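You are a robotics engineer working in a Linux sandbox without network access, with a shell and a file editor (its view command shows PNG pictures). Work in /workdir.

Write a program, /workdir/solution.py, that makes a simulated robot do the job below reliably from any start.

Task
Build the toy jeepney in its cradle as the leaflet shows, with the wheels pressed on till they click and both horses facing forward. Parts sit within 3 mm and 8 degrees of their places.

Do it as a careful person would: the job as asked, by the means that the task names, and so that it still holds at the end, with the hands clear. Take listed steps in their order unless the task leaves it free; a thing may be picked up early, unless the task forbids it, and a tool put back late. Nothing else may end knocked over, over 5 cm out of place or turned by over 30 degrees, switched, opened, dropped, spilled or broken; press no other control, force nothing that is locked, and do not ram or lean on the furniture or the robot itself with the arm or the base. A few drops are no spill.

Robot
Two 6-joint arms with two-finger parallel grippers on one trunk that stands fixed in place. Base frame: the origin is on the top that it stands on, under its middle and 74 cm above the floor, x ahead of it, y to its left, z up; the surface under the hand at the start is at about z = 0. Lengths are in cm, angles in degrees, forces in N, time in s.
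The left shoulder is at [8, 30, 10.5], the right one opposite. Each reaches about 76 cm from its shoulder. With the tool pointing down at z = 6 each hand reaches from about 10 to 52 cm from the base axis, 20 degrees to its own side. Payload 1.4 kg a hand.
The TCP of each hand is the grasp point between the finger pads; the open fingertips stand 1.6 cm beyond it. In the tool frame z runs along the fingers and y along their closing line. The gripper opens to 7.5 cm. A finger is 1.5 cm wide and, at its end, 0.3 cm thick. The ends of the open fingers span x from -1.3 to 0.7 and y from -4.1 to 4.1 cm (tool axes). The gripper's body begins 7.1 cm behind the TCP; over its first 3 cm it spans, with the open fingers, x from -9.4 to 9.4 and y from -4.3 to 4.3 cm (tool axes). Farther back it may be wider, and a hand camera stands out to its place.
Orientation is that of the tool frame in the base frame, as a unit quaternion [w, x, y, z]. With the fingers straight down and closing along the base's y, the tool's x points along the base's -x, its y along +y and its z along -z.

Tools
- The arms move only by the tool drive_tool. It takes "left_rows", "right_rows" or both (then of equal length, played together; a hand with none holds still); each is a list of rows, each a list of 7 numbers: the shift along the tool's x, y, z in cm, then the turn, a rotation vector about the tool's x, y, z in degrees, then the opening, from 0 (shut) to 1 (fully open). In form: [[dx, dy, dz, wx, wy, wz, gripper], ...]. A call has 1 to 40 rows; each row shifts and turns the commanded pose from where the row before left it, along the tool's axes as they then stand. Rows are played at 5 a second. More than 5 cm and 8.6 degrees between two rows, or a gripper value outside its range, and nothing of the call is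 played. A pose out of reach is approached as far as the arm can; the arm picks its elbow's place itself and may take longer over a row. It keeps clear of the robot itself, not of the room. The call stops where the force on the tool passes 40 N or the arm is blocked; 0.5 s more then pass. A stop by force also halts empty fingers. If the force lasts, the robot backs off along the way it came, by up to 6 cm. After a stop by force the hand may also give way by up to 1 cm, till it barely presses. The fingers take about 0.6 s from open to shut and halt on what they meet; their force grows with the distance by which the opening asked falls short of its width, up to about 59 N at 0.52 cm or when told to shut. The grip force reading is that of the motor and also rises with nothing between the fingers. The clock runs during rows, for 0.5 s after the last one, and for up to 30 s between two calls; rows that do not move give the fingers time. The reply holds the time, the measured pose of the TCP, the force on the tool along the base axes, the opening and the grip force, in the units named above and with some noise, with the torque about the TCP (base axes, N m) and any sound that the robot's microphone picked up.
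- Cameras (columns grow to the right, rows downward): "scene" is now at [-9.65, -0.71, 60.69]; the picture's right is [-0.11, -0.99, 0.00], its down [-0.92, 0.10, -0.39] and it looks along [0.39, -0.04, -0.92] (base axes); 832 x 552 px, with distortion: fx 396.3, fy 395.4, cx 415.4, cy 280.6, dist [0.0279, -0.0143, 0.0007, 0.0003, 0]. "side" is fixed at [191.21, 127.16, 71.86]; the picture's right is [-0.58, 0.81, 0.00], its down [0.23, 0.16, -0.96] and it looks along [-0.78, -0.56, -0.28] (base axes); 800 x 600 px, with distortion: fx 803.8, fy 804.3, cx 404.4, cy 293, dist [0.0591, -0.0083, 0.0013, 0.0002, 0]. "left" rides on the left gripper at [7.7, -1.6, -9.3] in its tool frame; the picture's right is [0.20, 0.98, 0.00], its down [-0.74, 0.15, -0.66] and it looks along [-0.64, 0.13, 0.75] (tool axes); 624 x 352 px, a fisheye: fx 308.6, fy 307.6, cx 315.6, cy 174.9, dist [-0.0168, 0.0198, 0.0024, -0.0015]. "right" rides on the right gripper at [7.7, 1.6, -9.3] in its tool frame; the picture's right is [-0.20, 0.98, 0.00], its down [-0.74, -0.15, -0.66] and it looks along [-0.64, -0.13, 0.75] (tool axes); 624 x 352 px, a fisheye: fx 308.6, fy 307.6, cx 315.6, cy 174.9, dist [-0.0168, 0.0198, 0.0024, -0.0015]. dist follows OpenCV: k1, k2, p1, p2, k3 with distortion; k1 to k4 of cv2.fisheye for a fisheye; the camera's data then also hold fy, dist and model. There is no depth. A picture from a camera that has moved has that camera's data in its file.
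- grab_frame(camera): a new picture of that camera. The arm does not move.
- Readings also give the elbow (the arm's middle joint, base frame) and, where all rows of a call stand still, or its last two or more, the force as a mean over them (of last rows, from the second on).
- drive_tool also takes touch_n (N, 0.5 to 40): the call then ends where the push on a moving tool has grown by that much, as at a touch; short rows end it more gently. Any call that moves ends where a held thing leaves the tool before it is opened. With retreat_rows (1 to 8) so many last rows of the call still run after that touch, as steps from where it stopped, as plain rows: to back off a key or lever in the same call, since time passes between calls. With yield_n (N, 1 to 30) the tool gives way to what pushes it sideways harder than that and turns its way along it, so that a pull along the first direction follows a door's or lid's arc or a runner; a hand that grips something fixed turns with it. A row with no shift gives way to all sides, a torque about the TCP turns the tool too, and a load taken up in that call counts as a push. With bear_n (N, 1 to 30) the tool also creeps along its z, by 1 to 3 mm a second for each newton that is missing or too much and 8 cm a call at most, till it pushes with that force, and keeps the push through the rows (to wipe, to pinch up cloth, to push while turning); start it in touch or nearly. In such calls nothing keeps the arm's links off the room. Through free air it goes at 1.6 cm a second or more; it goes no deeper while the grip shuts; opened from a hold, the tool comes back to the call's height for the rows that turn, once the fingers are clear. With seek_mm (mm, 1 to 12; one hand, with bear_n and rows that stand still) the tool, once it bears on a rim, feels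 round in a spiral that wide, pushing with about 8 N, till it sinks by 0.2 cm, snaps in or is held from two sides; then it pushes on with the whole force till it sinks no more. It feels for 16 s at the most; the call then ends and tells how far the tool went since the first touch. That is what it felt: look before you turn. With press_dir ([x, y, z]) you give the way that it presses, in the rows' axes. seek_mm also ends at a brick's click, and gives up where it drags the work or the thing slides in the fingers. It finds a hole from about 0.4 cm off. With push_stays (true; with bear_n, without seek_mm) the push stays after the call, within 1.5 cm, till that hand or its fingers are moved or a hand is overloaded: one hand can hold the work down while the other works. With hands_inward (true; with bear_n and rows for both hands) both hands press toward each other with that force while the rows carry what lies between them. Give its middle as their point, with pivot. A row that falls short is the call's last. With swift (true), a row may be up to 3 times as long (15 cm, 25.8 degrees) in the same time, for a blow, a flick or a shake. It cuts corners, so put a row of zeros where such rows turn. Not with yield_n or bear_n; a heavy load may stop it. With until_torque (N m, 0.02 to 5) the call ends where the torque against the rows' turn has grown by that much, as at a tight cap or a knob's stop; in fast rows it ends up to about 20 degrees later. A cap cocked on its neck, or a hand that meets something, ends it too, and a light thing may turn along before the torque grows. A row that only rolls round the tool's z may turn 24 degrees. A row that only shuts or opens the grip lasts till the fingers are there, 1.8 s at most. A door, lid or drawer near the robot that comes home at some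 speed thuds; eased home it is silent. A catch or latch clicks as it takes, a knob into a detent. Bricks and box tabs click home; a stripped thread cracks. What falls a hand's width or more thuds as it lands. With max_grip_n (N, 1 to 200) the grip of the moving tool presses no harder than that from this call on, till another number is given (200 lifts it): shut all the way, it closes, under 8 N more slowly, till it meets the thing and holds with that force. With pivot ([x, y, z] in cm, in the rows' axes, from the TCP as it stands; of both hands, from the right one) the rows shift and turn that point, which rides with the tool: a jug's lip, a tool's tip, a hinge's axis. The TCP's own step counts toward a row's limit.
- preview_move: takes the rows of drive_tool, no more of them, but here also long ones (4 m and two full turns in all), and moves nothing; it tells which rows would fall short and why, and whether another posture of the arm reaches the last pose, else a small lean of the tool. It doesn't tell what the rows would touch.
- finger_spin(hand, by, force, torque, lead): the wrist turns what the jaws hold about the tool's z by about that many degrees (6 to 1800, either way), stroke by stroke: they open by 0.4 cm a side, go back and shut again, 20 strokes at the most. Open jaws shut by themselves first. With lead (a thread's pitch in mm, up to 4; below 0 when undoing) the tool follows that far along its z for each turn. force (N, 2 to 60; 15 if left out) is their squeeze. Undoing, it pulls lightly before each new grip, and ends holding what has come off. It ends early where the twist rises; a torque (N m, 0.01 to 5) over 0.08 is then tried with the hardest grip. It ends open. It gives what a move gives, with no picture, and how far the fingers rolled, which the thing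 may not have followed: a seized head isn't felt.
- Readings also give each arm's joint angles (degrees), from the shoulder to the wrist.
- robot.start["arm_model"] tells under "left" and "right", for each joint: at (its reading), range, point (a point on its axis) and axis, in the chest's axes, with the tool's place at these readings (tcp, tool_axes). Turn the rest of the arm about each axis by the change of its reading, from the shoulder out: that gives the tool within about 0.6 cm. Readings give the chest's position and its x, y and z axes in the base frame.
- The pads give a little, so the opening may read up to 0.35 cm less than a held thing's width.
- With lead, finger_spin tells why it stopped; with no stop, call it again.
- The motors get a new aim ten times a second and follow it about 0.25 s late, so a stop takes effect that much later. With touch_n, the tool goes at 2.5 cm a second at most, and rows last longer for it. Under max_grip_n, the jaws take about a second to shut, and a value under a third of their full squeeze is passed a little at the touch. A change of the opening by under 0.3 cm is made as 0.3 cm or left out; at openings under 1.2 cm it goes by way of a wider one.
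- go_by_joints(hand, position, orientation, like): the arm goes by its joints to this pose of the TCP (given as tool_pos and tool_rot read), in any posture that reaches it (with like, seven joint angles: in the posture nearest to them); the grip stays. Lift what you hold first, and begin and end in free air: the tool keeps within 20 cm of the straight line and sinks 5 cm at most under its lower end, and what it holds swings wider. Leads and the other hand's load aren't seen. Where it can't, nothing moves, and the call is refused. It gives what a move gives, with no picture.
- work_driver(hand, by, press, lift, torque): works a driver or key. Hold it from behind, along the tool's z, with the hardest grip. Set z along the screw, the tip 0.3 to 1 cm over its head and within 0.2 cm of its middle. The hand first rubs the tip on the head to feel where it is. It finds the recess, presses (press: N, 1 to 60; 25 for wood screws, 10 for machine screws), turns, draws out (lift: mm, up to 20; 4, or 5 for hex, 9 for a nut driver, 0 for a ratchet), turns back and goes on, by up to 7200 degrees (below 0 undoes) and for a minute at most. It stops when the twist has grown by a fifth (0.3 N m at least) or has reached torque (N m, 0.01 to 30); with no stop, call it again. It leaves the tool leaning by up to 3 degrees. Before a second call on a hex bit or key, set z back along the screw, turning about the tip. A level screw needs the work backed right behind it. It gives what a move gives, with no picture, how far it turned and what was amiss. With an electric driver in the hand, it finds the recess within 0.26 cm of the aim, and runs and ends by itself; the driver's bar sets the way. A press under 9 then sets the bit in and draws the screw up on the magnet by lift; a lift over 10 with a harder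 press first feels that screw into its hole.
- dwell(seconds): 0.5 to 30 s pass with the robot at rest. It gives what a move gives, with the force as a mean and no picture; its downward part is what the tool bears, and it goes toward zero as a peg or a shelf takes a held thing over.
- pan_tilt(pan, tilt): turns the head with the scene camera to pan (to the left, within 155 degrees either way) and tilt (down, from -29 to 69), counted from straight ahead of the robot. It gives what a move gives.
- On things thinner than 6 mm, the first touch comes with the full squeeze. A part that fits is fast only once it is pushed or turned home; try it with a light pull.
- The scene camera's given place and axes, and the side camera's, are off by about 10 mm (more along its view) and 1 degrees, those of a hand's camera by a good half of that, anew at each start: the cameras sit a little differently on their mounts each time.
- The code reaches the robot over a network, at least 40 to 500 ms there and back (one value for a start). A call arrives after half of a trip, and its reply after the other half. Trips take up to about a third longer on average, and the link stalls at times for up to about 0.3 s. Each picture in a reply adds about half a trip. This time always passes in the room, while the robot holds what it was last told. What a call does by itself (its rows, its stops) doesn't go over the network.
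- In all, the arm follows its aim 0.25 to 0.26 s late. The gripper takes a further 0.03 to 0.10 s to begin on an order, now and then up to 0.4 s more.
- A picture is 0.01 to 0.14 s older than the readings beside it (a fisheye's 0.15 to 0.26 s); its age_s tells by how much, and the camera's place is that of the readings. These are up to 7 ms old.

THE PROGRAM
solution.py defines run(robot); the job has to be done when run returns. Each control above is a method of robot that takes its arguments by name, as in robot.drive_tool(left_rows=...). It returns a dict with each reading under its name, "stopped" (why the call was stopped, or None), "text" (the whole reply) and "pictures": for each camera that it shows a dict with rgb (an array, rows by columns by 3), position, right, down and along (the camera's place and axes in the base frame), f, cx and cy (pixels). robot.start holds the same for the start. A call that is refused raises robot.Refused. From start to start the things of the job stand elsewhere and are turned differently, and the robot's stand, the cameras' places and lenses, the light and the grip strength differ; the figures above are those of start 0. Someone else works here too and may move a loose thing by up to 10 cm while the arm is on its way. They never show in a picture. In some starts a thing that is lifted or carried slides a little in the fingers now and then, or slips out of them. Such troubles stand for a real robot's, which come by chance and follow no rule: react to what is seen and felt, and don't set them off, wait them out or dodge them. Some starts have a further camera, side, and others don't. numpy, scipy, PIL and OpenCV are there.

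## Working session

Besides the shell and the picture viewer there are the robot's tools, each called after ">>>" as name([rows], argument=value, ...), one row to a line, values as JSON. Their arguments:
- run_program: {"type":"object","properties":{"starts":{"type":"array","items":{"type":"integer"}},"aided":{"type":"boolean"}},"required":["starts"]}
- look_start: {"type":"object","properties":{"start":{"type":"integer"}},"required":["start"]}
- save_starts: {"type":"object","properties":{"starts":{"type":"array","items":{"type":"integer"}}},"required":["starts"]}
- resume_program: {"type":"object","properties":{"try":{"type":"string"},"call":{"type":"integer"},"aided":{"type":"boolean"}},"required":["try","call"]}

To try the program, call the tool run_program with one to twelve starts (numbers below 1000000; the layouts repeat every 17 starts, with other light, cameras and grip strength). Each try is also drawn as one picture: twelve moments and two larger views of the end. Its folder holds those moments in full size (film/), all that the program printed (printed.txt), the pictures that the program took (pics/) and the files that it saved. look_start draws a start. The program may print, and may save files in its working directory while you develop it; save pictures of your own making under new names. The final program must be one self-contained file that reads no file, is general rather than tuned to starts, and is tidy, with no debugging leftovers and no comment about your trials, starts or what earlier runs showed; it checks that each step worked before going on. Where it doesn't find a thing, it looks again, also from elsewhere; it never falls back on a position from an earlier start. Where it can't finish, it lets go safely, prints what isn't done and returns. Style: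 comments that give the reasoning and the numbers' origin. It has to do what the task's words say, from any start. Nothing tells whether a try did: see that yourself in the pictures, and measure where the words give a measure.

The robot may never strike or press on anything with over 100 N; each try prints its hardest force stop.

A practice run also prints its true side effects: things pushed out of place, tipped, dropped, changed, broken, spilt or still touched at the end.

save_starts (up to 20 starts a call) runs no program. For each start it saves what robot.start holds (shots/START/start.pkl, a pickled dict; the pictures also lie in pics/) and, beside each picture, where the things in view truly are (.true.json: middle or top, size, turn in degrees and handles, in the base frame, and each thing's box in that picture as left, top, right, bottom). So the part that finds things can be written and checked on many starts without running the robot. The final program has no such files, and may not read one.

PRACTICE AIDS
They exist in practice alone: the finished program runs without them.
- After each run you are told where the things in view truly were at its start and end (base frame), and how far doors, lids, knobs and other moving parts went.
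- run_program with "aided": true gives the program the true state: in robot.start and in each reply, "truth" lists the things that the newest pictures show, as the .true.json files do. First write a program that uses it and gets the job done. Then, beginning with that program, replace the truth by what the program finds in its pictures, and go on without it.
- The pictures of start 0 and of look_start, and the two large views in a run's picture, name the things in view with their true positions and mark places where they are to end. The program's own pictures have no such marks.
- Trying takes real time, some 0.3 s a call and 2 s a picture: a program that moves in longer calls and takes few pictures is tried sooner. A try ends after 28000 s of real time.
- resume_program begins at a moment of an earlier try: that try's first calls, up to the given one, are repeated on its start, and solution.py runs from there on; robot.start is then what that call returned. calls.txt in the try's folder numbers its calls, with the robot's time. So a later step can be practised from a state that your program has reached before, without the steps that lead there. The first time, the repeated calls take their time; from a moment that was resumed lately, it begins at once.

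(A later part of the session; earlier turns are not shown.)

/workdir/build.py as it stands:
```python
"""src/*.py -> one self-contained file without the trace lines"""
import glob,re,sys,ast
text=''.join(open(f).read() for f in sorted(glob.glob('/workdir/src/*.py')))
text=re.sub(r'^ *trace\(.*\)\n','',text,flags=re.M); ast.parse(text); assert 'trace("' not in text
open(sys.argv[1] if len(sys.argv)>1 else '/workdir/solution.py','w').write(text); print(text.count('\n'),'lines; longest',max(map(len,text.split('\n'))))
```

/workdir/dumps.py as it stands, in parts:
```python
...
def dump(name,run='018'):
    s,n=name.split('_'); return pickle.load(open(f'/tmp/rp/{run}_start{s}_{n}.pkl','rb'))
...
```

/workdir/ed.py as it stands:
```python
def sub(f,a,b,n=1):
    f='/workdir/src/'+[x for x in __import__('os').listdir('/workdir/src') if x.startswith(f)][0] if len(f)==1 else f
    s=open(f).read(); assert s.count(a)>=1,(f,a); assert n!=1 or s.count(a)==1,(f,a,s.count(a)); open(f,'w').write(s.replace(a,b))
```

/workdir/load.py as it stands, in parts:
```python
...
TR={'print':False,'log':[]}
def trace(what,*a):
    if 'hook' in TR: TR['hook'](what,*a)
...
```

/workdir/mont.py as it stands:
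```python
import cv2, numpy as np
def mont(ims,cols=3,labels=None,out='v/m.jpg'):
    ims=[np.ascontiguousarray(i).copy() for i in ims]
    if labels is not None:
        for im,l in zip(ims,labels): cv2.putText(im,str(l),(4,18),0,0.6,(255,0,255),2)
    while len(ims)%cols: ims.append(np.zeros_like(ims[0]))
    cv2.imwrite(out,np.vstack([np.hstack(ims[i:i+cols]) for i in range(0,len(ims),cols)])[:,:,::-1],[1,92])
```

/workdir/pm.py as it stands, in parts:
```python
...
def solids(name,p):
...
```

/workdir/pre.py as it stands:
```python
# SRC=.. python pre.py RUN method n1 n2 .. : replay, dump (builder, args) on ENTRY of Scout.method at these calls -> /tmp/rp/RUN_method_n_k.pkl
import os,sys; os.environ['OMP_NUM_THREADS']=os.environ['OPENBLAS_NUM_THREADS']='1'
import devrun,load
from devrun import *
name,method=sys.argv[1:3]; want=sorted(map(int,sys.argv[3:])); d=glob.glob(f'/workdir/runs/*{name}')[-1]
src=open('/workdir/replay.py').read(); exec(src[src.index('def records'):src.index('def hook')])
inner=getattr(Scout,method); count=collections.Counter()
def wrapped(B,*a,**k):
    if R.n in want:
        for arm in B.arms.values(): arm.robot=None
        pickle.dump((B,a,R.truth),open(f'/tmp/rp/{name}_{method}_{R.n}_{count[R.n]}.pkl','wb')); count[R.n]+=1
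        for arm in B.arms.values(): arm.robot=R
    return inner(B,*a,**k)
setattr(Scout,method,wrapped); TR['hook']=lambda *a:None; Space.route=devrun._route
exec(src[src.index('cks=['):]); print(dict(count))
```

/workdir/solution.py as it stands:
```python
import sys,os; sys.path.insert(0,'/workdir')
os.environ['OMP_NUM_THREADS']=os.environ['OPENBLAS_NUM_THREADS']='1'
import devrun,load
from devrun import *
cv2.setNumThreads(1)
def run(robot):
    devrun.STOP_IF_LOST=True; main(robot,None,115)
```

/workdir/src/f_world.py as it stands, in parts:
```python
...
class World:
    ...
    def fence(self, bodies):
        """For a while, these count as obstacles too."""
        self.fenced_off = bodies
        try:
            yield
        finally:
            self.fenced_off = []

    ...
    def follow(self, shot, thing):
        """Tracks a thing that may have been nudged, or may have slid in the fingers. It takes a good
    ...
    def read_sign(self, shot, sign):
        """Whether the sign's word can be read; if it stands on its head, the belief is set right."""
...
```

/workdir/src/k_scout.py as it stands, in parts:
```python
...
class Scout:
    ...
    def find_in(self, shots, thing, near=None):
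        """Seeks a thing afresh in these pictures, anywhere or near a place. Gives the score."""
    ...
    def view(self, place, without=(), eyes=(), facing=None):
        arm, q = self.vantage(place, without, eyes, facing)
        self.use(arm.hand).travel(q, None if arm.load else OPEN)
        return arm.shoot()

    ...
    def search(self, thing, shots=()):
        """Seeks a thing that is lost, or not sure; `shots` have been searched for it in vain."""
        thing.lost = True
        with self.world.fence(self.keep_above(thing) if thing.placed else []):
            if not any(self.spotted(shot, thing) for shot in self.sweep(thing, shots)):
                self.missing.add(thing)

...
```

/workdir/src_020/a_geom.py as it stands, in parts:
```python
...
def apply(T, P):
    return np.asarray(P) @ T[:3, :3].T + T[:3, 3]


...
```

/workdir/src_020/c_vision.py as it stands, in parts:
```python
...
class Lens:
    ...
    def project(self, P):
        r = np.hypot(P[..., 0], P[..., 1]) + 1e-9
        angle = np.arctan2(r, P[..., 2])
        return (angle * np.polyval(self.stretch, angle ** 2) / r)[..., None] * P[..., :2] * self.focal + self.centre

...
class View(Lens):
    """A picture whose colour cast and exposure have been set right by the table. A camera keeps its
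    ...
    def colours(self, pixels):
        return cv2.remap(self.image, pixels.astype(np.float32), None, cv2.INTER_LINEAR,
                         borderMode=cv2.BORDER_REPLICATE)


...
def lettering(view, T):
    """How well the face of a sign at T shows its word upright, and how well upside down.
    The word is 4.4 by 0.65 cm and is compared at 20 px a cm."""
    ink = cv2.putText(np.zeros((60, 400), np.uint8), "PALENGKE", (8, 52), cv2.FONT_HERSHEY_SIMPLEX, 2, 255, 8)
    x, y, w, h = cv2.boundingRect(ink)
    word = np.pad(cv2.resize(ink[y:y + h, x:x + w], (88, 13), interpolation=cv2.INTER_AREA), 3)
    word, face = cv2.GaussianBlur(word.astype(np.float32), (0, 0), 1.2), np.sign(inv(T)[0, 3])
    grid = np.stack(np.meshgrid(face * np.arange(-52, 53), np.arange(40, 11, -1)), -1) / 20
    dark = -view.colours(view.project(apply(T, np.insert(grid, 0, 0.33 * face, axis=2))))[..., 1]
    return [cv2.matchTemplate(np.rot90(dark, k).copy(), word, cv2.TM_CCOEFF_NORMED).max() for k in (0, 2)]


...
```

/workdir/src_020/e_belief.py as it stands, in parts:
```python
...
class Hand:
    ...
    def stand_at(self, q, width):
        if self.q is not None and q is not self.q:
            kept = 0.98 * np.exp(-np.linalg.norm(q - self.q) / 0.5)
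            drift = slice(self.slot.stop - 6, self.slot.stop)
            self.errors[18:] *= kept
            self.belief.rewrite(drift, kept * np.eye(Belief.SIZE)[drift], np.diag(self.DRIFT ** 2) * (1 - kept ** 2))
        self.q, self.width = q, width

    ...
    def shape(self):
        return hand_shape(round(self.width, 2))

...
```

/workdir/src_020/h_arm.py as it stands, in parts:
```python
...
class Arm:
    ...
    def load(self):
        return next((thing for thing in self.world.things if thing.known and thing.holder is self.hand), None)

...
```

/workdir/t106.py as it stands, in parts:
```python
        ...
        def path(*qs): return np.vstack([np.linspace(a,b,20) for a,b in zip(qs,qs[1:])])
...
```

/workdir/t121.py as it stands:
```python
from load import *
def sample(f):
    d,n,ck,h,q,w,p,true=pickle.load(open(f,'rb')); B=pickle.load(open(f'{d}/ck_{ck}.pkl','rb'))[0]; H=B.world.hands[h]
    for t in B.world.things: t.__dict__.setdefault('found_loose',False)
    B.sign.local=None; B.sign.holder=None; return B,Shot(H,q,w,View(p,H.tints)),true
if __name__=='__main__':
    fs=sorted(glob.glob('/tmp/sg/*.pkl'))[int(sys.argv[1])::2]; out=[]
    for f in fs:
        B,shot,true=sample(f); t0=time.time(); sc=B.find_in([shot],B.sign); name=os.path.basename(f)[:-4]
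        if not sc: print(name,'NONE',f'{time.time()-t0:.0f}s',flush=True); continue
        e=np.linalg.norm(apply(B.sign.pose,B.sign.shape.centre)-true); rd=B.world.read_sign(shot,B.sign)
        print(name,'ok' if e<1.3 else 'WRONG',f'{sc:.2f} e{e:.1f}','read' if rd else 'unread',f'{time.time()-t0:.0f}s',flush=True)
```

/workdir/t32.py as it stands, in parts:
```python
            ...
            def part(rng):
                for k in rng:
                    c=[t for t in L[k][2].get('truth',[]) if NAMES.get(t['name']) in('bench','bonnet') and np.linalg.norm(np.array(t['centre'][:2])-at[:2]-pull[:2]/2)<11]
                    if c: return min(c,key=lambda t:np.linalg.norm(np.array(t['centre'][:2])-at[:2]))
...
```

```bash
cd /workdir && export OMP_NUM_THREADS=1 OPENBLAS_NUM_THREADS=1 && cat > e131.py <<'E'
from ed import sub
sub('f','''        taken = keep[(expected != TABLE) & ((expected != WOOD) | (colour in (WOOD, GLINT)))]
''','''        taken = keep[(expected != TABLE) & ((expected != WOOD) | (colour in (WOOD, GLINT)))]
        weight = np.ones(len(rows))
        weight[keep[expected == WOOD]] = 0.2 if colour in (YELLOW, CREAM) else 1      # it may be the wood itself
''')
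sub('f','''yield np.sqrt(len(i)) * min(share, 0.8, 0.8 / share), np.median(places[i, :2], axis=0)''',
'''yield np.sqrt(len(i)) * min(share, 0.8, 0.8 / share) * weight[i].mean(), np.median(places[i, :2], axis=0)''')
sub('k','''        for thing in things:
            if not sure[thing] and thing not in self.missing:
                with contextlib.suppress(Setback):
                    self.search(thing, () if thing.known else shots)
''','''        for thing in things:
            if not sure[thing] and thing is not self.leaflet:
                with contextlib.suppress(Setback):
                    self.search(thing, () if thing.known else shots)
                    if not thing.known:     # a part that is overlooked could be knocked over
                        self.search(thing)
''')
sub('k','''        thing.lost = True
        with self.world.fence(self.keep_above''','''        thing.lost = True
        self.missing.discard(thing)
        with self.world.fence(self.keep_above''')
sub('k','''            if thing.known and self.world.follow(shot, thing):
                return True
''','''            for _ in range(2 * thing.known):
                if self.world.follow(shot, thing):
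                    return True
                thing.put(thing.holder, thing.home, IN_SLOT)        # a false match may have led the belief astray
''')
sub('e','''        self.holder, self.local = None, None
''','''        self.holder = self.local = self.home = None
''')
sub('e','''        self.holder, self.local, self.lost = holder, local, False
''','''        self.holder, self.local, self.home, self.lost = holder, local, local, False
''')
E
python e131.py; grep -n "found_loose\|hand_to(" src/*.py | cut -c1-150; cat > t133.py <<'E'
from load import *
B,a,truth=pickle.load(open('/tmp/rp/020_start180_find_in_20_8.pkl','rb')); t0=time.time(); print(B.find_in(*a),B.sign.known and apply(B.sign.pose,B.sign.shape.centre),time.time()-t0)
E
python t133.py & SRC=src_020 timeout 400 python pre.py 020_start180 confirm 242 248 262 | tail -n 1; wait
```

```text
src/e_belief.py:54:        self.lost = self.handled = self.found_loose = False
src/e_belief.py:99:    def hand_to(self, holder, sigma):
src/f_world.py:277:        thing.found_loose = True
src/i_grips.py:55:    return np.array([np.eye(4)] + [HALF_TURN] * (part.kind in LOOK_ALIKE_TURNED and part.found_loose))
src/n_builder.py:211:            part.hand_to(None, spread((0.1, 0.1, 0.15), 2))
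{}
0.9346613621603997 [37.14 25.96  1.3 ] 4.7422661781311035
```

```bash
cd /workdir && export OMP_NUM_THREADS=1 OPENBLAS_NUM_THREADS=1 && (SRC=src_020 timeout 400 python pre.py 020_start180 confirm 240 245 246 247 260 261| tail -n 1) ; grep -E "^ *(24[0-9]|26[0-2]) " runs/020_start180/log.txt | grep -v " rows " | sed -E 's/ +/ /g' | cut -c1-170
```

```text
{}
 240 509.5 30.6m look hand 0.72/0.4/942, chassis 0.75/1.3/203, wheel 0.58/1.4/147, bench 0.83/0.5/61, right board 0.55/0.9/761 
 240 509.5 30.6m fit sign 40 16 -7 0.32/0.8
 240 509.5 30.6m fit sign 17 -8 11 0.00/-0.0
 240 509.5 30.6m fit sign 18 -63 0 0.00/-0.0
 240 509.5 30.6m fit sign 36 27 40 0.92/6.3
 240 509.5 30.6m fit sign 16 -6 54 0.00/-0.0
 240 509.5 30.6m fit sign 22 17 12 0.47/1.8
 240 509.5 30.6m fit sign 10 -68 0 0.00/-0.0
 242 517.7 31.0m look sign 0.90/0.4/97, hand 0.69/0.4/927, chassis 0.44/1.8/1045, wheel! 0.35/2.5/450, bench 0.46/0.8/443, bonnet 0.55/1.3/390, wheel 0.51/1.7/315, bench!
 242 517.7 31.0m read
 242 517.7 31.0m read
 245 528.6 31.6m look sign 0.88/1.0/89, hand 0.65/0.3/910, bonnet 0.55/1.5/621, chassis 0.47/1.4/483, wheel 0.48/1.5/254, right board 0.71/0.6/376 
 245 528.6 31.6m fit sign 36 28 36 0.84/6.3
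 245 528.6 31.6m fit sign 40 17 -145 0.55/2.4
 245 528.6 31.6m fit sign 34 33 91 0.35/0.8
 245 528.6 31.6m fit sign 44 51 98 0.65/2.9
 245 528.6 31.6m fit sign 44 16 89 0.78/3.0
 245 528.6 31.6m fit sign 25 49 83 0.50/2.1
 248 541.1 32.2m look sign 0.76/0.2/120, hand 0.66/0.5/927, chassis 0.46/1.0/1059, bench 0.51/0.3/453, wheel! 0.30/1.6/445, bonnet 0.56/1.0/366, wheel 0.48/1.0/310, bench
 248 541.1 32.2m read
 248 541.1 32.2m read
 260 567.7 33.4m look hand 0.76/0.5/925, chassis 0.39/1.5/460, right board 0.59/0.9/722 
 260 567.7 33.4m fit sign 36 28 47 0.78/5.4
 260 567.7 33.4m fit sign 42 12 52 0.00/-0.0
 260 567.7 33.4m fit sign 35 20 -88 0.39/1.0
 260 567.7 33.4m fit sign 43 40 0 0.00/-0.0
 260 567.7 33.4m fit sign 37 40 0 0.00/-0.0
 262 572.9 33.6m look sign 0.79/0.6/104, hand 0.56/0.3/913, chassis! 0.35/1.4/632, bench 0.55/1.1/510, bench! 0.29/1.4/481, wheel 0.44/3.7/414, wheel 0.48/1.9/215, sign 0
 262 572.9 33.6m read
 262 572.9 33.6m read
```

```bash
cd /workdir && export OMP_NUM_THREADS=1 OPENBLAS_NUM_THREADS=1 && cat > t134.py <<'E'
from load import *
def records(d):
    f=open(d+'/rec.pkl','rb')
    while True:
        try: yield pickle.load(f)
        except EOFError: return
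d='runs/020_start180'; B=pickle.load(open(d+'/ck_8.pkl','rb'))[0]; ims=[]
for n,(k,a,r) in enumerate(records(d)):
    if n in (242,245,248,262,270):
        im,lens,scene=pickle.load(open(f'{d}/o{n:04d}.pkl','rb')); v=View(r['pictures'][a['camera']],B.world.hands[a['camera']].tints)
        for s,T in scene:
            if len(s)==len(SHAPES['sign'].solids) and np.allclose(s[0][0].shape,SHAPES['sign'].solids[0][0].shape) and np.allclose(s[0][0],SHAPES['sign'].solids[0][0]):
                print(n,np.round(lettering(v,T),2),np.linalg.norm(T[:3,3]).round())
                face=np.sign(inv(T)[0,3]); grid=np.stack(np.meshgrid(face*np.arange(-60,61),np.arange(55,-3,-1)),-1)/20
                ims.append(cv2.resize(v.colours(v.project(apply(T,np.insert(grid,0,0.33*face,axis=2)))).astype(np.uint8),None,fx=3,fy=3))
    if n>270: break
mont(ims,3)
E
python t134.py
```

```text
242 [0.4 0.3] 19.0
248 [0.4  0.28] 19.0
262 [0.36 0.26] 20.0
270 [0.39 0.28] 19.0
```

View /workdir/v/m.jpg

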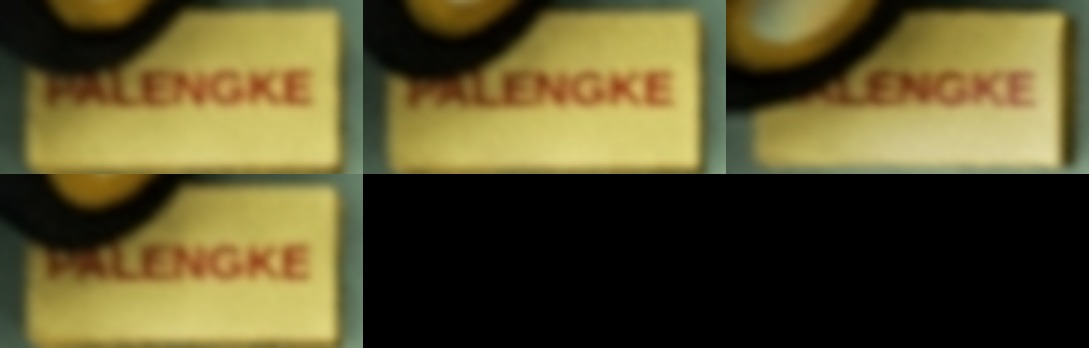

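```bash
cd /workdir && export OMP_NUM_THREADS=1 OPENBLAS_NUM_THREADS=1 && cat > t135.py <<'E'
from load import *
import load
from t121 import sample
def let2(view,T):
    ink = cv2.putText(np.zeros((60, 400), np.uint8), "PALENGKE", (8, 52), cv2.FONT_HERSHEY_SIMPLEX, 2, 255, 8)
    x, y, w, h = cv2.boundingRect(ink)
    word = np.pad(cv2.resize(ink[y:y + h, x:x + w], (88, 13), interpolation=cv2.INTER_AREA), 3)
    word, face = cv2.GaussianBlur(word.astype(np.float32), (0, 0), 1.2), np.sign(inv(T)[0, 3])
    grid = np.stack(np.meshgrid(face * np.arange(-52, 53), np.arange(40, 11, -1)), -1) / 20
    c = view.colours(view.project(apply(T, np.insert(grid, 0, 0.33 * face, axis=2))))
    red=np.float32((c[...,0]-c[...,1])/(c[...,0]+40))
    return [cv2.matchTemplate(np.rot90(d, k).copy(), word, cv2.TM_CCOEFF_NORMED).max() for d in (-c[...,1],red) for k in (0, 2)]
res=[]
def hook(what,*a):
    if what=='fit':
        W,shot,t,m,place=a
        if m.score>.35: res.append((name,np.linalg.norm(apply(m.lying,t.shape.centre)-true)<1.3,m.score,*let2(shot.view,m.pose)))
TR['hook']=hook; out=[]
for f in sorted(glob.glob('/tmp/sg/*.pkl'))[int(sys.argv[1])::2]:
    B,shot,true=sample(f); name=os.path.basename(f)[:-4]; sc=B.find_in([shot],B.sign)
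    out.append(name+(' NONE' if not sc else '' if np.linalg.norm(apply(B.sign.pose,B.sign.shape.centre)-true)<1.3 else ' WRONG'))
print([o for o in out if ' ' in o],len(out)); pickle.dump(res,open(f'/tmp/let{sys.argv[1]}.pkl','wb'))
E
timeout 550 python t135.py 0 & timeout 550 python t135.py 1; wait; python - <<'E'
import pickle,numpy as np
r=pickle.load(open('/tmp/let0.pkl','rb'))+pickle.load(open('/tmp/let1.pkl','rb')); np.set_printoptions(precision=2,suppress=True,linewidth=200)
a=np.array([x[1:] for x in r],float); t=a[a[:,0]==1]; f=a[a[:,0]==0]
print(len(t),len(f)); print('true green',np.sort(t[:,2:4].max(1))); print('true red',t[np.argsort(t[:,2:4].max(1)),4:6].max(1)); print('margin green',np.abs(t[:,2]-t[:,3])[t[:,2:4].max(1)>.62].mean(),'red',np.abs(t[:,4]-t[:,5])[t[:,4:].max(1)>.62].mean(),'disagree',np.sum(((t[:,2]>t[:,3])!=(t[:,4]>t[:,5]))&(t[:,4:].max(1)>.62)))
print('false green',np.sort(f[:,2:4].max(1))[-12:]); print('false red',np.sort(f[:,4:6].max(1))[-12:])
E
```

```text
['124_169 WRONG', '124_21 WRONG', '137_92 WRONG', '141_41 WRONG', '157_188 WRONG', '158_108 WRONG', '162_280 WRONG'] 33
['124_189 NONE', '137_84 WRONG', '141_140 NONE', '157_193 WRONG', '158_110 NONE', '158_296 WRONG'] 33
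59 90
true green [0.03 0.07 0.1  0.12 0.14 0.17 0.18 0.22 0.23 0.35 0.49 0.51 0.53 0.54 0.61 0.71 0.72 0.73 0.74 0.76 0.76 0.76 0.77 0.77 0.77 0.77 0.79 0.8  0.8  0.8  0.8  0.81 0.81 0.82 0.82 0.82 0.82 0.83 0.83
 0.83 0.84 0.84 0.84 0.84 0.86 0.86 0.86 0.86 0.86 0.86 0.87 0.87 0.87 0.87 0.87 0.87 0.87 0.87 0.88]
true red [0.04 0.13 0.17 0.12 0.05 0.06 0.14 0.39 0.35 0.68 0.7  0.45 0.7  0.71 0.71 0.71 0.73 0.73 0.76 0.73 0.74 0.76 0.82 0.84 0.77 0.77 0.69 0.79 0.75 0.79 0.78 0.84 0.77 0.78 0.84 0.82 0.85 0.83 0.85
 0.82 0.81 0.81 0.82 0.86 0.85 0.81 0.84 0.86 0.83 0.84 0.85 0.85 0.87 0.89 0.84 0.84 0.86 0.85 0.88]
margin green 0.22819984501058405 red 0.18573592633617167 disagree 0
false green [0.37 0.37 0.37 0.42 0.49 0.59 0.6  0.64 0.75 0.85 0.86 0.87]
false red [0.29 0.39 0.48 0.53 0.54 0.62 0.66 0.71 0.72 0.81 0.85 0.85]
```

```bash
cd /workdir && export OMP_NUM_THREADS=1 OPENBLAS_NUM_THREADS=1 && python - <<'E'
import pickle,numpy as np
r=pickle.load(open('/tmp/let0.pkl','rb'))+pickle.load(open('/tmp/let1.pkl','rb'))
for x in r:
    if not x[1] and max(x[3:])>.5: print(x[0],np.round(x[2:],2))
from ed import sub
sub('c','''    dark = -view.colours(view.project(apply(T, np.insert(grid, 0, 0.33 * face, axis=2))))[..., 1]
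    return [cv2.matchTemplate(np.rot90(dark, k).copy(), word, cv2.TM_CCOEFF_NORMED).max() for k in (0, 2)]
''','''    red, green, _ = np.moveaxis(view.colours(view.project(apply(T, np.insert(grid, 0, 0.33 * face, axis=2)))), -1, 0)
    # Darkness shows the letters more sharply, but redness shows them in a shadow too.
    return max(([cv2.matchTemplate(np.rot90(letters, k).copy(), word, cv2.TM_CCOEFF_NORMED).max() for k in (0, 2)]
                for letters in (-green, (red - green) / (red + 40))), key=max)
''')
E
python t134.py; cat > t136.py <<'E'
from load import *
from t121 import sample
ims=[];ns=[]
for name in '124_169 124_21 137_92 141_41 157_188 158_108 162_280 137_84 157_193 158_296 124_189 141_140 158_110'.split()[int(sys.argv[1])::2]:
    B,shot,true=sample(f'/tmp/sg/{name}.pkl'); sc=B.find_in([shot],B.sign); shot.hand.stand_at(shot.q,shot.width)
    print(name,round(sc,2),sc and (apply(B.sign.pose,B.sign.shape.centre)-true).round(1),sc and B.world.read_sign(shot,B.sign))
E
python t136.py 0 & python t136.py 1; wait
```

```text
137_92 [0.93 0.85 0.63 0.81 0.62]
141_317 [0.92 0.59 0.37 0.72 0.47]
157_116 [0.79 0.64 0.54 0.62 0.54]
168_214 [1.01 0.86 0.59 0.85 0.62]
168_214 [0.98 0.87 0.59 0.85 0.62]
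124_189 [0.57 0.46 0.49 0.51 0.53]
124_26 [0.9  0.37 0.29 0.54 0.46]
157_123 [0.75 0.6  0.5  0.66 0.55]
166_322 [0.71 0.75 0.64 0.71 0.65]
242 [0.8  0.63] 19.0
248 [0.79 0.62] 19.0
262 [0.63 0.5 ] 20.0
270 [0.81 0.63] 19.0
124_21 0.8 [-1.4 -0.1 -0.9] False
141_41 0.92 [ 1.4 -1.6 -0.2] False
158_108 0.73 [-1.  -0.4 -1.4] False
137_84 0.99 [-1.7 -0.2 -0. ] False
158_296 0.92 [-6.3  2.5  2.3] False
141_140 0 0 0
124_169 0.65 [-0.9 -1.1 -2. ] False
137_92 0.93 [-1.7 -0.1 -0. ] True
157_188 0.73 [-0.3  0.1 -0. ] False
162_280 0.8 [-0.6  1.3 -0. ] False
157_193 0.68 [ 0.2  0.1 -0.2] False
124_189 0 0 0
158_110 0 0 0
```

```bash
cd /workdir && sed -n 1,45p src/a_geom.py; cat src/d_arm.py | head -n 5; cat src/h_arm.py; cat src/m_seat.py
```

```text
import collections
import contextlib
import functools
import itertools

import cv2
import numpy as np
from scipy.ndimage import minimum_filter
from scipy.optimize import linprog
from scipy.sparse.csgraph import dijkstra
from scipy.spatial import cKDTree
from scipy.spatial.distance import cdist
from scipy.spatial.transform import Rotation

# ----------------------------------------------------------------------------------------------
# Poses are 4 x 4 matrices; lengths are in cm and angles in radians unless a name says degrees.
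# ----------------------------------------------------------------------------------------------
DEG = np.pi / 180
UP = np.array([0.0, 0.0, 1.0])


def rot(v):
    return cv2.Rodrigues(np.asarray(v, float))[0]


def rotvec(R):
    return Rotation.from_matrix(R).as_rotvec()


def pose(R=None, p=(0, 0, 0)):
    T = np.eye(4)
    if R is not None:
        T[:3, :3] = R
    T[:3, 3] = p
    return T


def shift(x, y=None, z=None):
    return pose(None, x if y is None else (x, y, z))


def flat(x, y, yaw, z=0.0):
    return pose(rot([0, 0, yaw]), (x, y, z))




# ----------------------------------------------------------------------------------------------
# Kinematics. Joints here are (slew, shoulder, elbow, pitch, swing, roll), alike for both arms,
# with swing 0 for a straight wrist. The lengths are those of robot.start["arm_model"].


# ----------------------------------------------------------------------------------------------
# Driving an arm.
# ----------------------------------------------------------------------------------------------
STAND_OFF = 4.5     # cm along the fingers from which a grip is begun, and to which the hand leaves


class Setback(Exception):
    """A step did not work out; the caller looks again and makes a new plan."""


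class Impasse(Setback):
    """There is no plan to be made."""


class Misfit(Setback):
    """A part does not go into its seat."""


class Defeat(Exception):
    """A step has been tried often enough; the work ends."""


def between_poses(A, B, cm, degrees):
    """Poses from A (left out) to B in a straight line, in steps no greater than these."""
    step = untwist(inv(A) @ B)
    count = int(max(np.linalg.norm(step[:3]) / cm, np.linalg.norm(step[3:]) / (degrees * DEG))) + 1
    return [A @ twist(step * (k + 1) / count) for k in range(count)]


class Arm:
    """Rows move the commanded pose, which is not read back: it is reckoned here."""
    GIVE = np.array([0.2, 0.2, 0.2, 3.0, 3.0, 3.0]) * DEG / 100     # how the joints yield, per N cm

    def __init__(self, robot, world, hand):
        self.robot, self.world, self.hand, self.name = robot, world, hand, hand.name
        self.clicks = 0
        self.read(robot.start)
        self.command, self.in_the_open, self.opening, self.held_width = self.reading, self.reading, OPEN, 0

    def read(self, reply):
        self.reply, self.reading = reply, quaternion_pose(reply, self.name)
        self.q, self.width = self.hand.links.inverse(self.reading)[0][0], reply[self.name + "_width"]
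        self.clicks += "heard: snap" in reply["text"]
        self.to_present()

    def to_present(self):
        self.hand.stand_at(self.q, self.width)

    @property
    def load(self):
        return next((thing for thing in self.world.things if thing.known and thing.holder is self.hand), None)

    @property
    def force(self):
        return np.array(self.reply[self.name + "_ft_force"])

    @property
    def lead(self):
        """The step from the reading to the command; it makes up for the joints' sag and friction."""
        return untwist(inv(self.reading) @ self.command)

    def in_free_air(self):
        """Here the lead is small. If it seems great, a stop has put the reckoning off."""
        if np.linalg.norm(self.lead / spread(1.5, 3)) > 1:
            self.command = self.reading

    def play(self, poses):
        """One row for each pose (of the readings), and a row at rest. True if it was cut short."""
        path = [self.command]
        for T in [*poses, None]:
            path += between_poses(path[-1], path[-1] if T is None else T, 4.95, 8.5)
        steps = [untwist(inv(A) @ B) for A, B in zip(path, path[1:])]
        rows = [[*map(float, np.r_[step[:3], step[3:] / DEG]), float(self.opening / OPEN)] for step in steps]
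        for k in range(0, len(rows), 40):
            try:
                self.read(self.robot.drive_tool(**{self.name + "_rows": rows[k:k + 40]}))
            except self.robot.Refused as refusal:
                raise Setback(f"a move was refused ({refusal})") from refusal
            stopped = self.reply["stopped"] or "out of reach" in self.reply["text"]
            self.command = self.reading if stopped else path[min(k + 40, len(rows))]
            trace("play", self, rows[k:k + 40], {})
            if self.load and self.width < self.held_width / 2:
                self.load.fall()
                raise Setback("a part slipped out of the fingers")
            if stopped:
                return True
        return False

    def open_to(self, width):
        self.opening = min(width, OPEN)
        self.play([self.command])

    def command_for(self, T, lead):
        q, room = self.hand.posture(T)
        if room < -2 * DEG:
            raise Setback("out of reach")
        return self.hand.links.forward(q)[0][0] @ twist(lead)

    def line_to(self, T, pace, start=None):
        """Commands that lead straight to a true pose at `pace` cm a row, keeping the present lead."""
        return between_poses(self.command if start is None else start, self.command_for(T, self.lead), pace, 4 * pace)

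    def glide(self, T, pace=1.0):
        return self.play(self.line_to(T, pace))

    def stood_off(self, T):
        """The pose drawn back along the fingers, as far as the joints allow."""
        poses = [T @ shift(0, 0, -share * STAND_OFF) for share in (1, 0.75, 0.5)]
        return next((X for X in poses if self.hand.posture(X)[1] > 0.5 * DEG), poses[-1])

    def let_go(self, width):
        """Opens and draws back. A row that only opens lasts till the fingers are open."""
        self.opening = min(width, OPEN)
        self.play([self.command, *self.line_to(self.stood_off(self.hand.pose), 0.8)])

    def miss(self, T):
        """How far (cm) the fingers are from a true pose; a turn counts at 5 cm of lever."""
        step = untwist(inv(self.hand.pose) @ T)
        return np.linalg.norm(step[:3]) + 5 * np.linalg.norm(step[3:])

    def settle(self, T, within=0.08):
        """Friction leaves the arm a few millimetres short; a second or third go makes that up. If it
        stays much shorter, it has met something, and goes back to where its last travel ended."""
        for _ in range(3):
            before = self.miss(T)
            if before > within and (self.glide(T) or self.miss(T) > max(0.8, 0.6 * before)):
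                self.play(between_poses(self.command, self.in_the_open, 1, 4))
                raise Setback("something is in the way")

    def leading(self, command, force, step=np.zeros(6)):
        """The command, changed so that the pads push harder by `force` (N, base axes) and the tool
        makes a small `step`. The wrist yields by some 10 degrees under 25 N: it has to lead by that."""
        links, force = self.hand.links, self.reading[:3, :3].T @ force
        by_joint = links.jacobian(self.q)
        lead = np.linalg.solve(by_joint, step) + self.GIVE * (by_joint.T @ np.r_[force, np.cross(PAD, force)])
        return links.forward(links.inverse(command)[0][0] + lead)[0][0]

    def lean(self, newtons, way, unloaded):
        """Pushes with this force along `way`, and brings the tool back to the line and the attitude
        of the reading `unloaded`. One call gets most of the way there."""
        gone = (apply(self.reading, PAD) - apply(unloaded, PAD)) @ way
        more = (newtons + way @ self.force) * way
        goal = self.leading(self.command, more, untwist(inv(self.reading) @ shift(gone * way) @ unloaded))
        return self.play(between_poses(self.command, goal, 0.7, 2.5))

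    def relax(self):
        """Takes the command's lead back, so that the tool no longer pushes."""
        self.play(between_poses(self.command, self.reading, 1.6, 5))

    def travel(self, goal, opening=None):
        """Goes to a posture by a free way, the slower the nearer it passes things. Until its camera
        has seen the work, an arm may be 1.5 cm off; so the way is to be wider than that if it can."""
        space = Space(self.world, self.hand, max(self.width, opening or 0))
        found = space.route(self.q, goal, 2.5) or space.route(self.q, goal, 1.2) or space.route(self.q, goal, 0.4)
        if found is None:
            raise Setback("no free way")
        q, clear = found
        T = self.hand.links.forward(q)[0]
        lengths = np.linalg.norm(np.diff(T[:, :3, 3], axis=0), axis=1)
        angles = Rotation.from_matrix(T[:-1, :3, :3].transpose(0, 2, 1) @ T[1:, :3, :3]).magnitude()
        swings = np.abs(np.diff(q, axis=0)).max(1)      # a nearly straight elbow turns fast for a short way
        pace = np.clip(0.3 + 0.2 * np.minimum(clear[:-1], clear[1:]), 0.3, 1)
        rows = np.r_[0, np.cumsum(np.max([lengths / 4.6, angles / (7.8 * DEG), swings / (9 * DEG)], axis=0) / pace + 1e-6)]
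        count = int(rows[-1]) + 1
        marks = rows[-1] / count * np.r_[1:count, count - 0.35, count]      # it eases out, so as to be still for a picture
        self.opening = self.opening if opening is None else min(opening, OPEN)
        if self.play(self.hand.links.forward(np.stack([np.interp(marks, rows, joint) for joint in q.T], 1))[0]):
            raise Setback("the arm was stopped")
        self.in_free_air()
        self.in_the_open = self.command

    def shoot(self):
        self.in_free_air()
        reply = self.robot.grab_frame(camera=self.name)
        self.clicks += "heard: snap" in reply["text"]
        return Shot(self.hand, self.q, self.width, View(reply["pictures"][self.name], self.hand.tints))


# ----------------------------------------------------------------------------------------------
# Bringing a held part into its seat. The play there is 1.5 mm, and friction leaves the arm about
# as far from where it is sent. So the part pecks at the seat, and each miss improves the next aim.
# ----------------------------------------------------------------------------------------------
def likeliest_hole(misses, sight, across, play):
    """The offset to try next, given those at which the part has met the rim; `across` projects onto
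    the ways in which it can miss. Pictures err by 1 mm, and by 1.5 mm more along the line of sight."""
    errors = np.random.default_rng(0).standard_t(4, (250, 4))
    spots = (0.1 * errors[:, :3] + 0.15 * errors[:, 3:] * sight) @ across
    spots = np.vstack([sign * spots[np.linalg.norm(spots, axis=1) < 0.5] for sign in SIDES])
    chance = np.prod(1 - 0.9 * ramp(cdist(spots, misses @ across), 1.3 * play, 0.7 * play), axis=1)
    return spots[(ramp(cdist(spots, spots), 1.6 * play, 0.4 * play) @ chance).argmax()]


# How high the rim or the pegs stand over a seat, if not the 0.72 cm of most slots.
SEAT_DEPTH = {"roof": 0.55, "sign": 0.6, "bench": 0.82, "bonnet": 0.82}


class Seating:
    def __init__(self, arm, seat):
        self.arm, self.seat, self.part, self.way = arm, seat, arm.load, unit(way_out_of(seat))
        self.on_axle = abs(self.way @ UP) < 0.5
        self.depth, self.play = (1.05, 0.19) if self.on_axle else (SEAT_DEPTH.get(self.part.kind, 0.72), 0.15)
        self.above = max(self.depth + 0.35, 1.1)
        self.aside, self.misses, self.lead, self.hovers = np.zeros(3), [], None, False
        # The camera sees a panel edge-on and can't tell well where its ends are. So it goes in toe
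        # first, slides up to the slot's end and then lowers its heel, as one does by hand.
        on_chassis = seat.holder is not None and seat.holder.kind == "chassis"
        self.toe_first = on_chassis and self.part.kind == "panel"
        self.toe = toe = np.array([7.46 * np.sign(self.part.local[0, 0]) * self.toe_first, 0, 0])
        self.heel_up = shift(toe - 0.5 * unit(toe)) @ pose(rot(3 * DEG * np.cross(UP, unit(toe)))) @ shift(-toe)
        # Such a panel can't miss lengthwise, and nor can the roof.
        lengthwise = seat_pose(seat)[:3, 0] * (on_chassis and self.part.kind in ("panel", "roof"))
        self.across = np.eye(3) - np.outer(self.way, self.way) - np.outer(lengthwise, lengthwise)

    def aim(self, gap, stance=None):
        """The tool's pose with the part `gap` cm short of its seat."""
        stance = self.heel_up if stance is None else stance
        return shift(gap * self.way + self.aside) @ seat_pose(self.seat) @ stance @ inv(self.part.local)

    def offset(self, q):
        """From the seat to the part, with the arm in this posture."""
        return apply(self.arm.hand.pose_at(q) @ self.part.local, self.toe) - apply(seat_pose(self.seat), self.toe)

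    @property
    def short(self):
        return self.offset(self.arm.q) @ self.way

    def lower(self, to, stance=None):
        """Goes down in short steps, so as not to press hard on a rim. Gives how short it ends."""
        arm = self.arm
        for _ in range(6):
            before, step = self.short, min(self.short - to, 0.33)
            if step < 0.12 or self.way @ arm.force > 12:
                break
            arm.glide(self.aim(before - step, stance), 0.2)
            trace("seated", self, arm, self.seat)
            if before - self.short < step / 3:
                break
        return self.short

    def lifted(self):
        """Commands that draw the part straight out and bring it over the present aim."""
        out = shift((self.above - self.short) * self.way) @ self.arm.hand.pose
        return [self.arm.command_for(T, self.lead) for T in (out, self.aim(self.above))]

    def hover(self):
        """Brings the part to rest over the present aim, and notes the arm's lead in free air."""
        self.arm.settle(self.aim(self.above - 0.05), 0.11)
        self.lead, self.hovers = self.arm.lead, True
        trace("hover", self, self.arm, self.seat)

    def peck(self):
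        """One try; True if the part has gone home. Half of the arm's error at the rim is taken to
        come back the next time: the rest is chance."""
        arm, rise, self.hovers = self.arm, [self.arm.command] if self.hovers else self.lifted(), False
        arm.play(rise + between_poses(rise[-1], arm.command_for(self.aim(self.depth - 0.45), self.lead), 0.17, 1))
        trace("peck", self, arm, self.seat)
        met, error, way = arm.q, arm.lead - self.lead, self.way @ arm.reading[:3, :3]
        seems_in = not self.on_axle and self.short < self.depth - 0.1
        if self.press() if self.on_axle else seems_in and self.go_home():
            return True
        self.misses.append(met)
        self.lead += 0.5 * (error - np.r_[way * (error[:3] @ way), 0, 0, 0])
        sight = unit(seat_pose(self.seat)[:3, 3] - arm.hand.camera.pose[:3, 3])
        self.aside = likeliest_hole(np.array([self.offset(q) for q in self.misses]), sight, self.across, self.play)
        if seems_in:        # where the tool was held up, the robot may have taken back its command
            arm.play(self.lifted())
            self.hover()
        return False

    def go_home(self):
        """Lowers the part to the bottom; False if it is held up, or has slid off the rim."""
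        arm = self.arm
        if self.toe_first:
            if self.lower(0.2) > 0.47:
                return False
            slide = arm.line_to(shift(seat_pose(self.seat)[:3, :3] @ unit(self.toe) * 0.8) @ arm.hand.pose, 0.25)
            arm.play(slide + arm.line_to(self.aim(0.25, shift(0.3 * unit(self.toe))), 0.2, slide[-1]))
            trace("seated", self, arm, self.seat)
        # Where the part has met the rim, that tells its height better than the pictures do.
        rim = max((self.offset(q) @ self.way for q in self.misses), default=0)
        # Bonnet and roof lie loose, so what stands on them is not pressed down.
        bottom = 0.08 if self.seat.holder.kind in ("bonnet", "roof") else -0.05
        if self.lower(bottom, np.eye(4)) > np.clip(max(rim - 0.45, self.depth - 0.42), 0.22, 0.45):
            return False
        astray = self.part.pose[:3, 3] - seat_pose(self.seat)[:3, 3] - self.aside
        if np.linalg.norm(astray @ self.across) > 0.5:
            return False
        if not self.toe_first:
            self.centre(self.aim(self.short + 0.1))
            trace("seated", self, arm, self.seat)
        return True

    def centre(self, T):
        """On its way down, friction leads the arm up to 2 mm aside. That is made up before letting go:
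        nothing stops the roof lengthwise, and the play of parts that sit on other parts adds up."""
        middle = apply(self.part.local, self.part.shape.centre)
        for _ in range(5 if self.part.kind == "roof" else 2):
            if np.linalg.norm((apply(T, middle) - apply(self.arm.hand.pose, middle))[:2]) > 0.07:
                self.arm.glide(T, 0.2)

    def press(self):
        """Pushes a wheel along its axle, harder and harder, until it is heard to click. Grip and cradle
        give 0.3 mm a newton or more; a wheel that stays shorter than that has missed the axle's tip,
        and a harder push would only tilt the chassis."""
        arm, unloaded, clicks = self.arm, self.arm.reading, self.arm.clicks
        for newtons, within in ((10, 0.25), (16, 0.15), (22, 0), (28, -0.15), (34, 0)):
            stopped = arm.lean(newtons, -self.way, unloaded)
            trace("press", newtons, self.short, untwist(inv(unloaded) @ arm.reading) / spread(1, 1))
            if stopped or arm.clicks > clicks or not -1.2 < self.short < within:
                break
        arm.relax()
        return arm.clicks > clicks
```

```bash
cd /workdir && export OMP_NUM_THREADS=1 OPENBLAS_NUM_THREADS=1 && cat > e132.py <<'E'
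from ed import sub
sub('a','''import collections
import contextlib
''','''"""Builds the toy jeepney in its cradle, in the leaflet's order.

The arms' readings are off by more than the parts' play, so all fine work is steered by the hand
cameras: simple solid models of the fingers, the parts and their boards are matched with the
pictures, and one filter holds the poses of all things together with the arms' errors. For each part
a planner picks an arm, a grip and a free way, with a stop on the table if one grip can't do it. A
part counts as built in when it has clicked (wheels) or is seen to sit in its place after the hand
has left; else the step is planned afresh. At the end, all loosely seated parts are checked again.
"""
import collections
import contextlib
''')
sub('n','''                    self.built.add(part)
                    return
            except Setback as setback:
                reason = str(setback)
                trace("SETBACK", reason)
''','''                    self.built.add(part)
                    print(f"The {part.kind} is in place.")
                    return
            except Setback as setback:
                reason = str(setback)
                print(f"Setback with the {part.kind}: {reason}.")
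                trace("SETBACK", reason)
''')
E
python e132.py && python build.py && python -m pyflakes solution.py 2>&1 | head; awk 'length>130' solution.py | wc -l; grep -n -i -E "start [0-9]|run [0-9]|trial|earlier run|layout|debug|truth" solution.py | head; cp solution.py sol_021.py; cp -r src src_021
```

```text
2795 lines; longest 139
python3.13: No module named pyflakes
7
```

>>> run_program(starts=[188,197])

```text
start 188: the program ran to its end; ended at 782 s after 434 calls; force stops 0; side effects: none; picture: runs/021_start188/film.png
truly, at the start (base frame, cm): side panel middle [18.8, 52.6, 3.9], turned 5.0 degrees; toy horse middle [32.2, 54.4, 2.6], turned 95.0 degrees; toy bench middle [13.6, 68.1, 1.1], turned -70.0 degrees; side panel middle [24.0, 11.0, 3.9], turned -3.0 degrees; toy horse middle [37.4, 9.6, 2.6], turned -93.0 degrees; toy bench middle [23.0, 74.3, 1.1], turned -66.0 degrees; windscreen middle [32.8, 46.7, 3.9], turned 5.0 degrees; toy bonnet middle [38.5, 79.7, 2.0], turned 34.0 degrees; toy roof middle [43.7, -4.7, 1.5], turned 92.0 degrees; route sign middle [36.9, 26.4, 1.3], turned 100.0 degrees; toy wheel middle [15.2, 44.2, 3.0], turned 5.0 degrees; toy wheel middle [23.7, 45.0, 3.0], turned 5.0 degrees; toy wheel middle [20.1, 19.2, 3.0], turned 177.0 degrees; toy wheel middle [28.6, 18.8, 3.0], turned 177.0 degrees; jeepney chassis middle [31.1, 35.0, 3.8], turned 0.0 degrees; jeepney leaflet middle [60.1, 36.3, 13.3], turned -92.0 degrees
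truly, at the end (base frame, cm): side panel middle [35.2, 38.5, 7.9], turned 0.0 degrees; toy horse middle [20.3, 36.5, 10.0], turned 0.0 degrees; toy bench middle [36.8, 33.1, 5.9], turned -180.0 degrees; side panel middle [35.3, 31.4, 7.9], turned 0.0 degrees; toy horse middle [20.3, 33.3, 10.0], turned 0.0 degrees; toy bench middle [36.8, 36.9, 5.9], turned 180.0 degrees; windscreen middle [26.7, 34.9, 7.9], turned 0.0 degrees; toy bonnet middle [22.3, 34.9, 6.8], turned 0.0 degrees; toy roof middle [34.4, 34.9, 11.9], turned 0.0 degrees; route sign middle [27.3, 34.9, 12.9], turned -179.0 degrees; toy wheel middle [22.2, 40.0, 3.0], turned 0.0 degrees; toy wheel middle [38.2, 40.0, 3.0], turned 0.0 degrees; toy wheel middle [22.2, 29.9, 3.0], turned -180.0 degrees; toy wheel middle [38.2, 29.9, 3.0], turned -180.0 degrees; parts board middle [23.3, 48.9, 0.8], turned -85.0 degrees
The wheel is in place.
The wheel is in place.
The wheel is in place.
The wheel is in place.
The bench is in place.
The bench is in place.
The windscreen is in place.
The bonnet is in place.
The panel is in place.
The panel is in place.
Setback with the roof: something is in the way.
The roof is in place.
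The sign is in place.
The horse is in place.
The horse is in place.
The jeepney is built.

start 197: the program ran to its end; ended at 945 s after 446 calls; force stops 0; side effects: none; picture: runs/021_start197/film.png
truly, at the start (base frame, cm): side panel middle [30.2, 57.5, 3.9], turned -3.0 degrees; toy horse middle [43.7, 57.4, 2.6], turned 87.0 degrees; toy bench middle [37.7, 67.3, 1.1], turned -3.0 degrees; side panel middle [29.9, 10.3, 3.9], turned -1.0 degrees; toy horse middle [43.4, 9.2, 2.6], turned -91.0 degrees; toy bench middle [40.1, 75.7, 1.1], turned 96.0 degrees; windscreen middle [43.3, 49.7, 3.9], turned -3.0 degrees; toy bonnet middle [21.1, 73.2, 2.0], turned 113.0 degrees; toy roof middle [21.6, -5.1, 1.5], turned 132.0 degrees; route sign middle [37.4, 26.5, 1.3], turned -147.0 degrees; toy wheel middle [25.5, 49.7, 3.0], turned -3.0 degrees; toy wheel middle [33.9, 49.3, 3.0], turned -3.0 degrees; toy wheel middle [25.8, 18.4, 3.0], turned 178.0 degrees; toy wheel middle [34.3, 18.2, 3.0], turned 178.0 degrees; parts board middle [34.0, 53.3, 0.8], turned -93.0 degrees; jeepney chassis middle [31.1, 35.0, 3.8], turned 0.0 degrees
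truly, at the end (base frame, cm): side panel middle [35.3, 38.6, 7.9], turned 1.0 degrees; toy horse middle [20.3, 36.5, 10.0], turned 0.0 degrees; toy bench middle [36.7, 37.0, 5.9], turned -179.0 degrees; side panel middle [35.4, 31.5, 7.9], turned 1.0 degrees; toy horse middle [20.3, 33.4, 10.0], turned 1.0 degrees; toy bench middle [36.7, 33.1, 5.9], turned 1.0 degrees; windscreen middle [26.8, 35.0, 7.9], turned 1.0 degrees; toy bonnet middle [22.3, 34.9, 6.8], turned 0.0 degrees; toy roof middle [34.5, 35.2, 11.9], turned 1.0 degrees; route sign middle [27.4, 35.1, 12.9], turned -179.0 degrees; toy wheel middle [22.1, 40.0, 3.0], turned 1.0 degrees; toy wheel middle [38.1, 40.2, 3.0], turned 1.0 degrees; toy wheel middle [22.2, 29.8, 3.0], turned -179.0 degrees; toy wheel middle [38.2, 30.0, 3.0], turned -179.0 degrees
The wheel is in place.
The wheel is in place.
The wheel is in place.
The wheel is in place.
The bench is in place.
Setback with the bench: the bench is not where it was.
Setback with the bench: the bench is not where it was.
The bench is in place.
The windscreen is in place.
The bonnet is in place.
The panel is in place.
The panel is in place.
Setback with the roof: the roof does not sit right.
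Setback with the roof: the roof does not lie right on the walls.
The roof is in place.
The sign is in place.
The horse is in place.
The horse is in place.
The jeepney is built.
```

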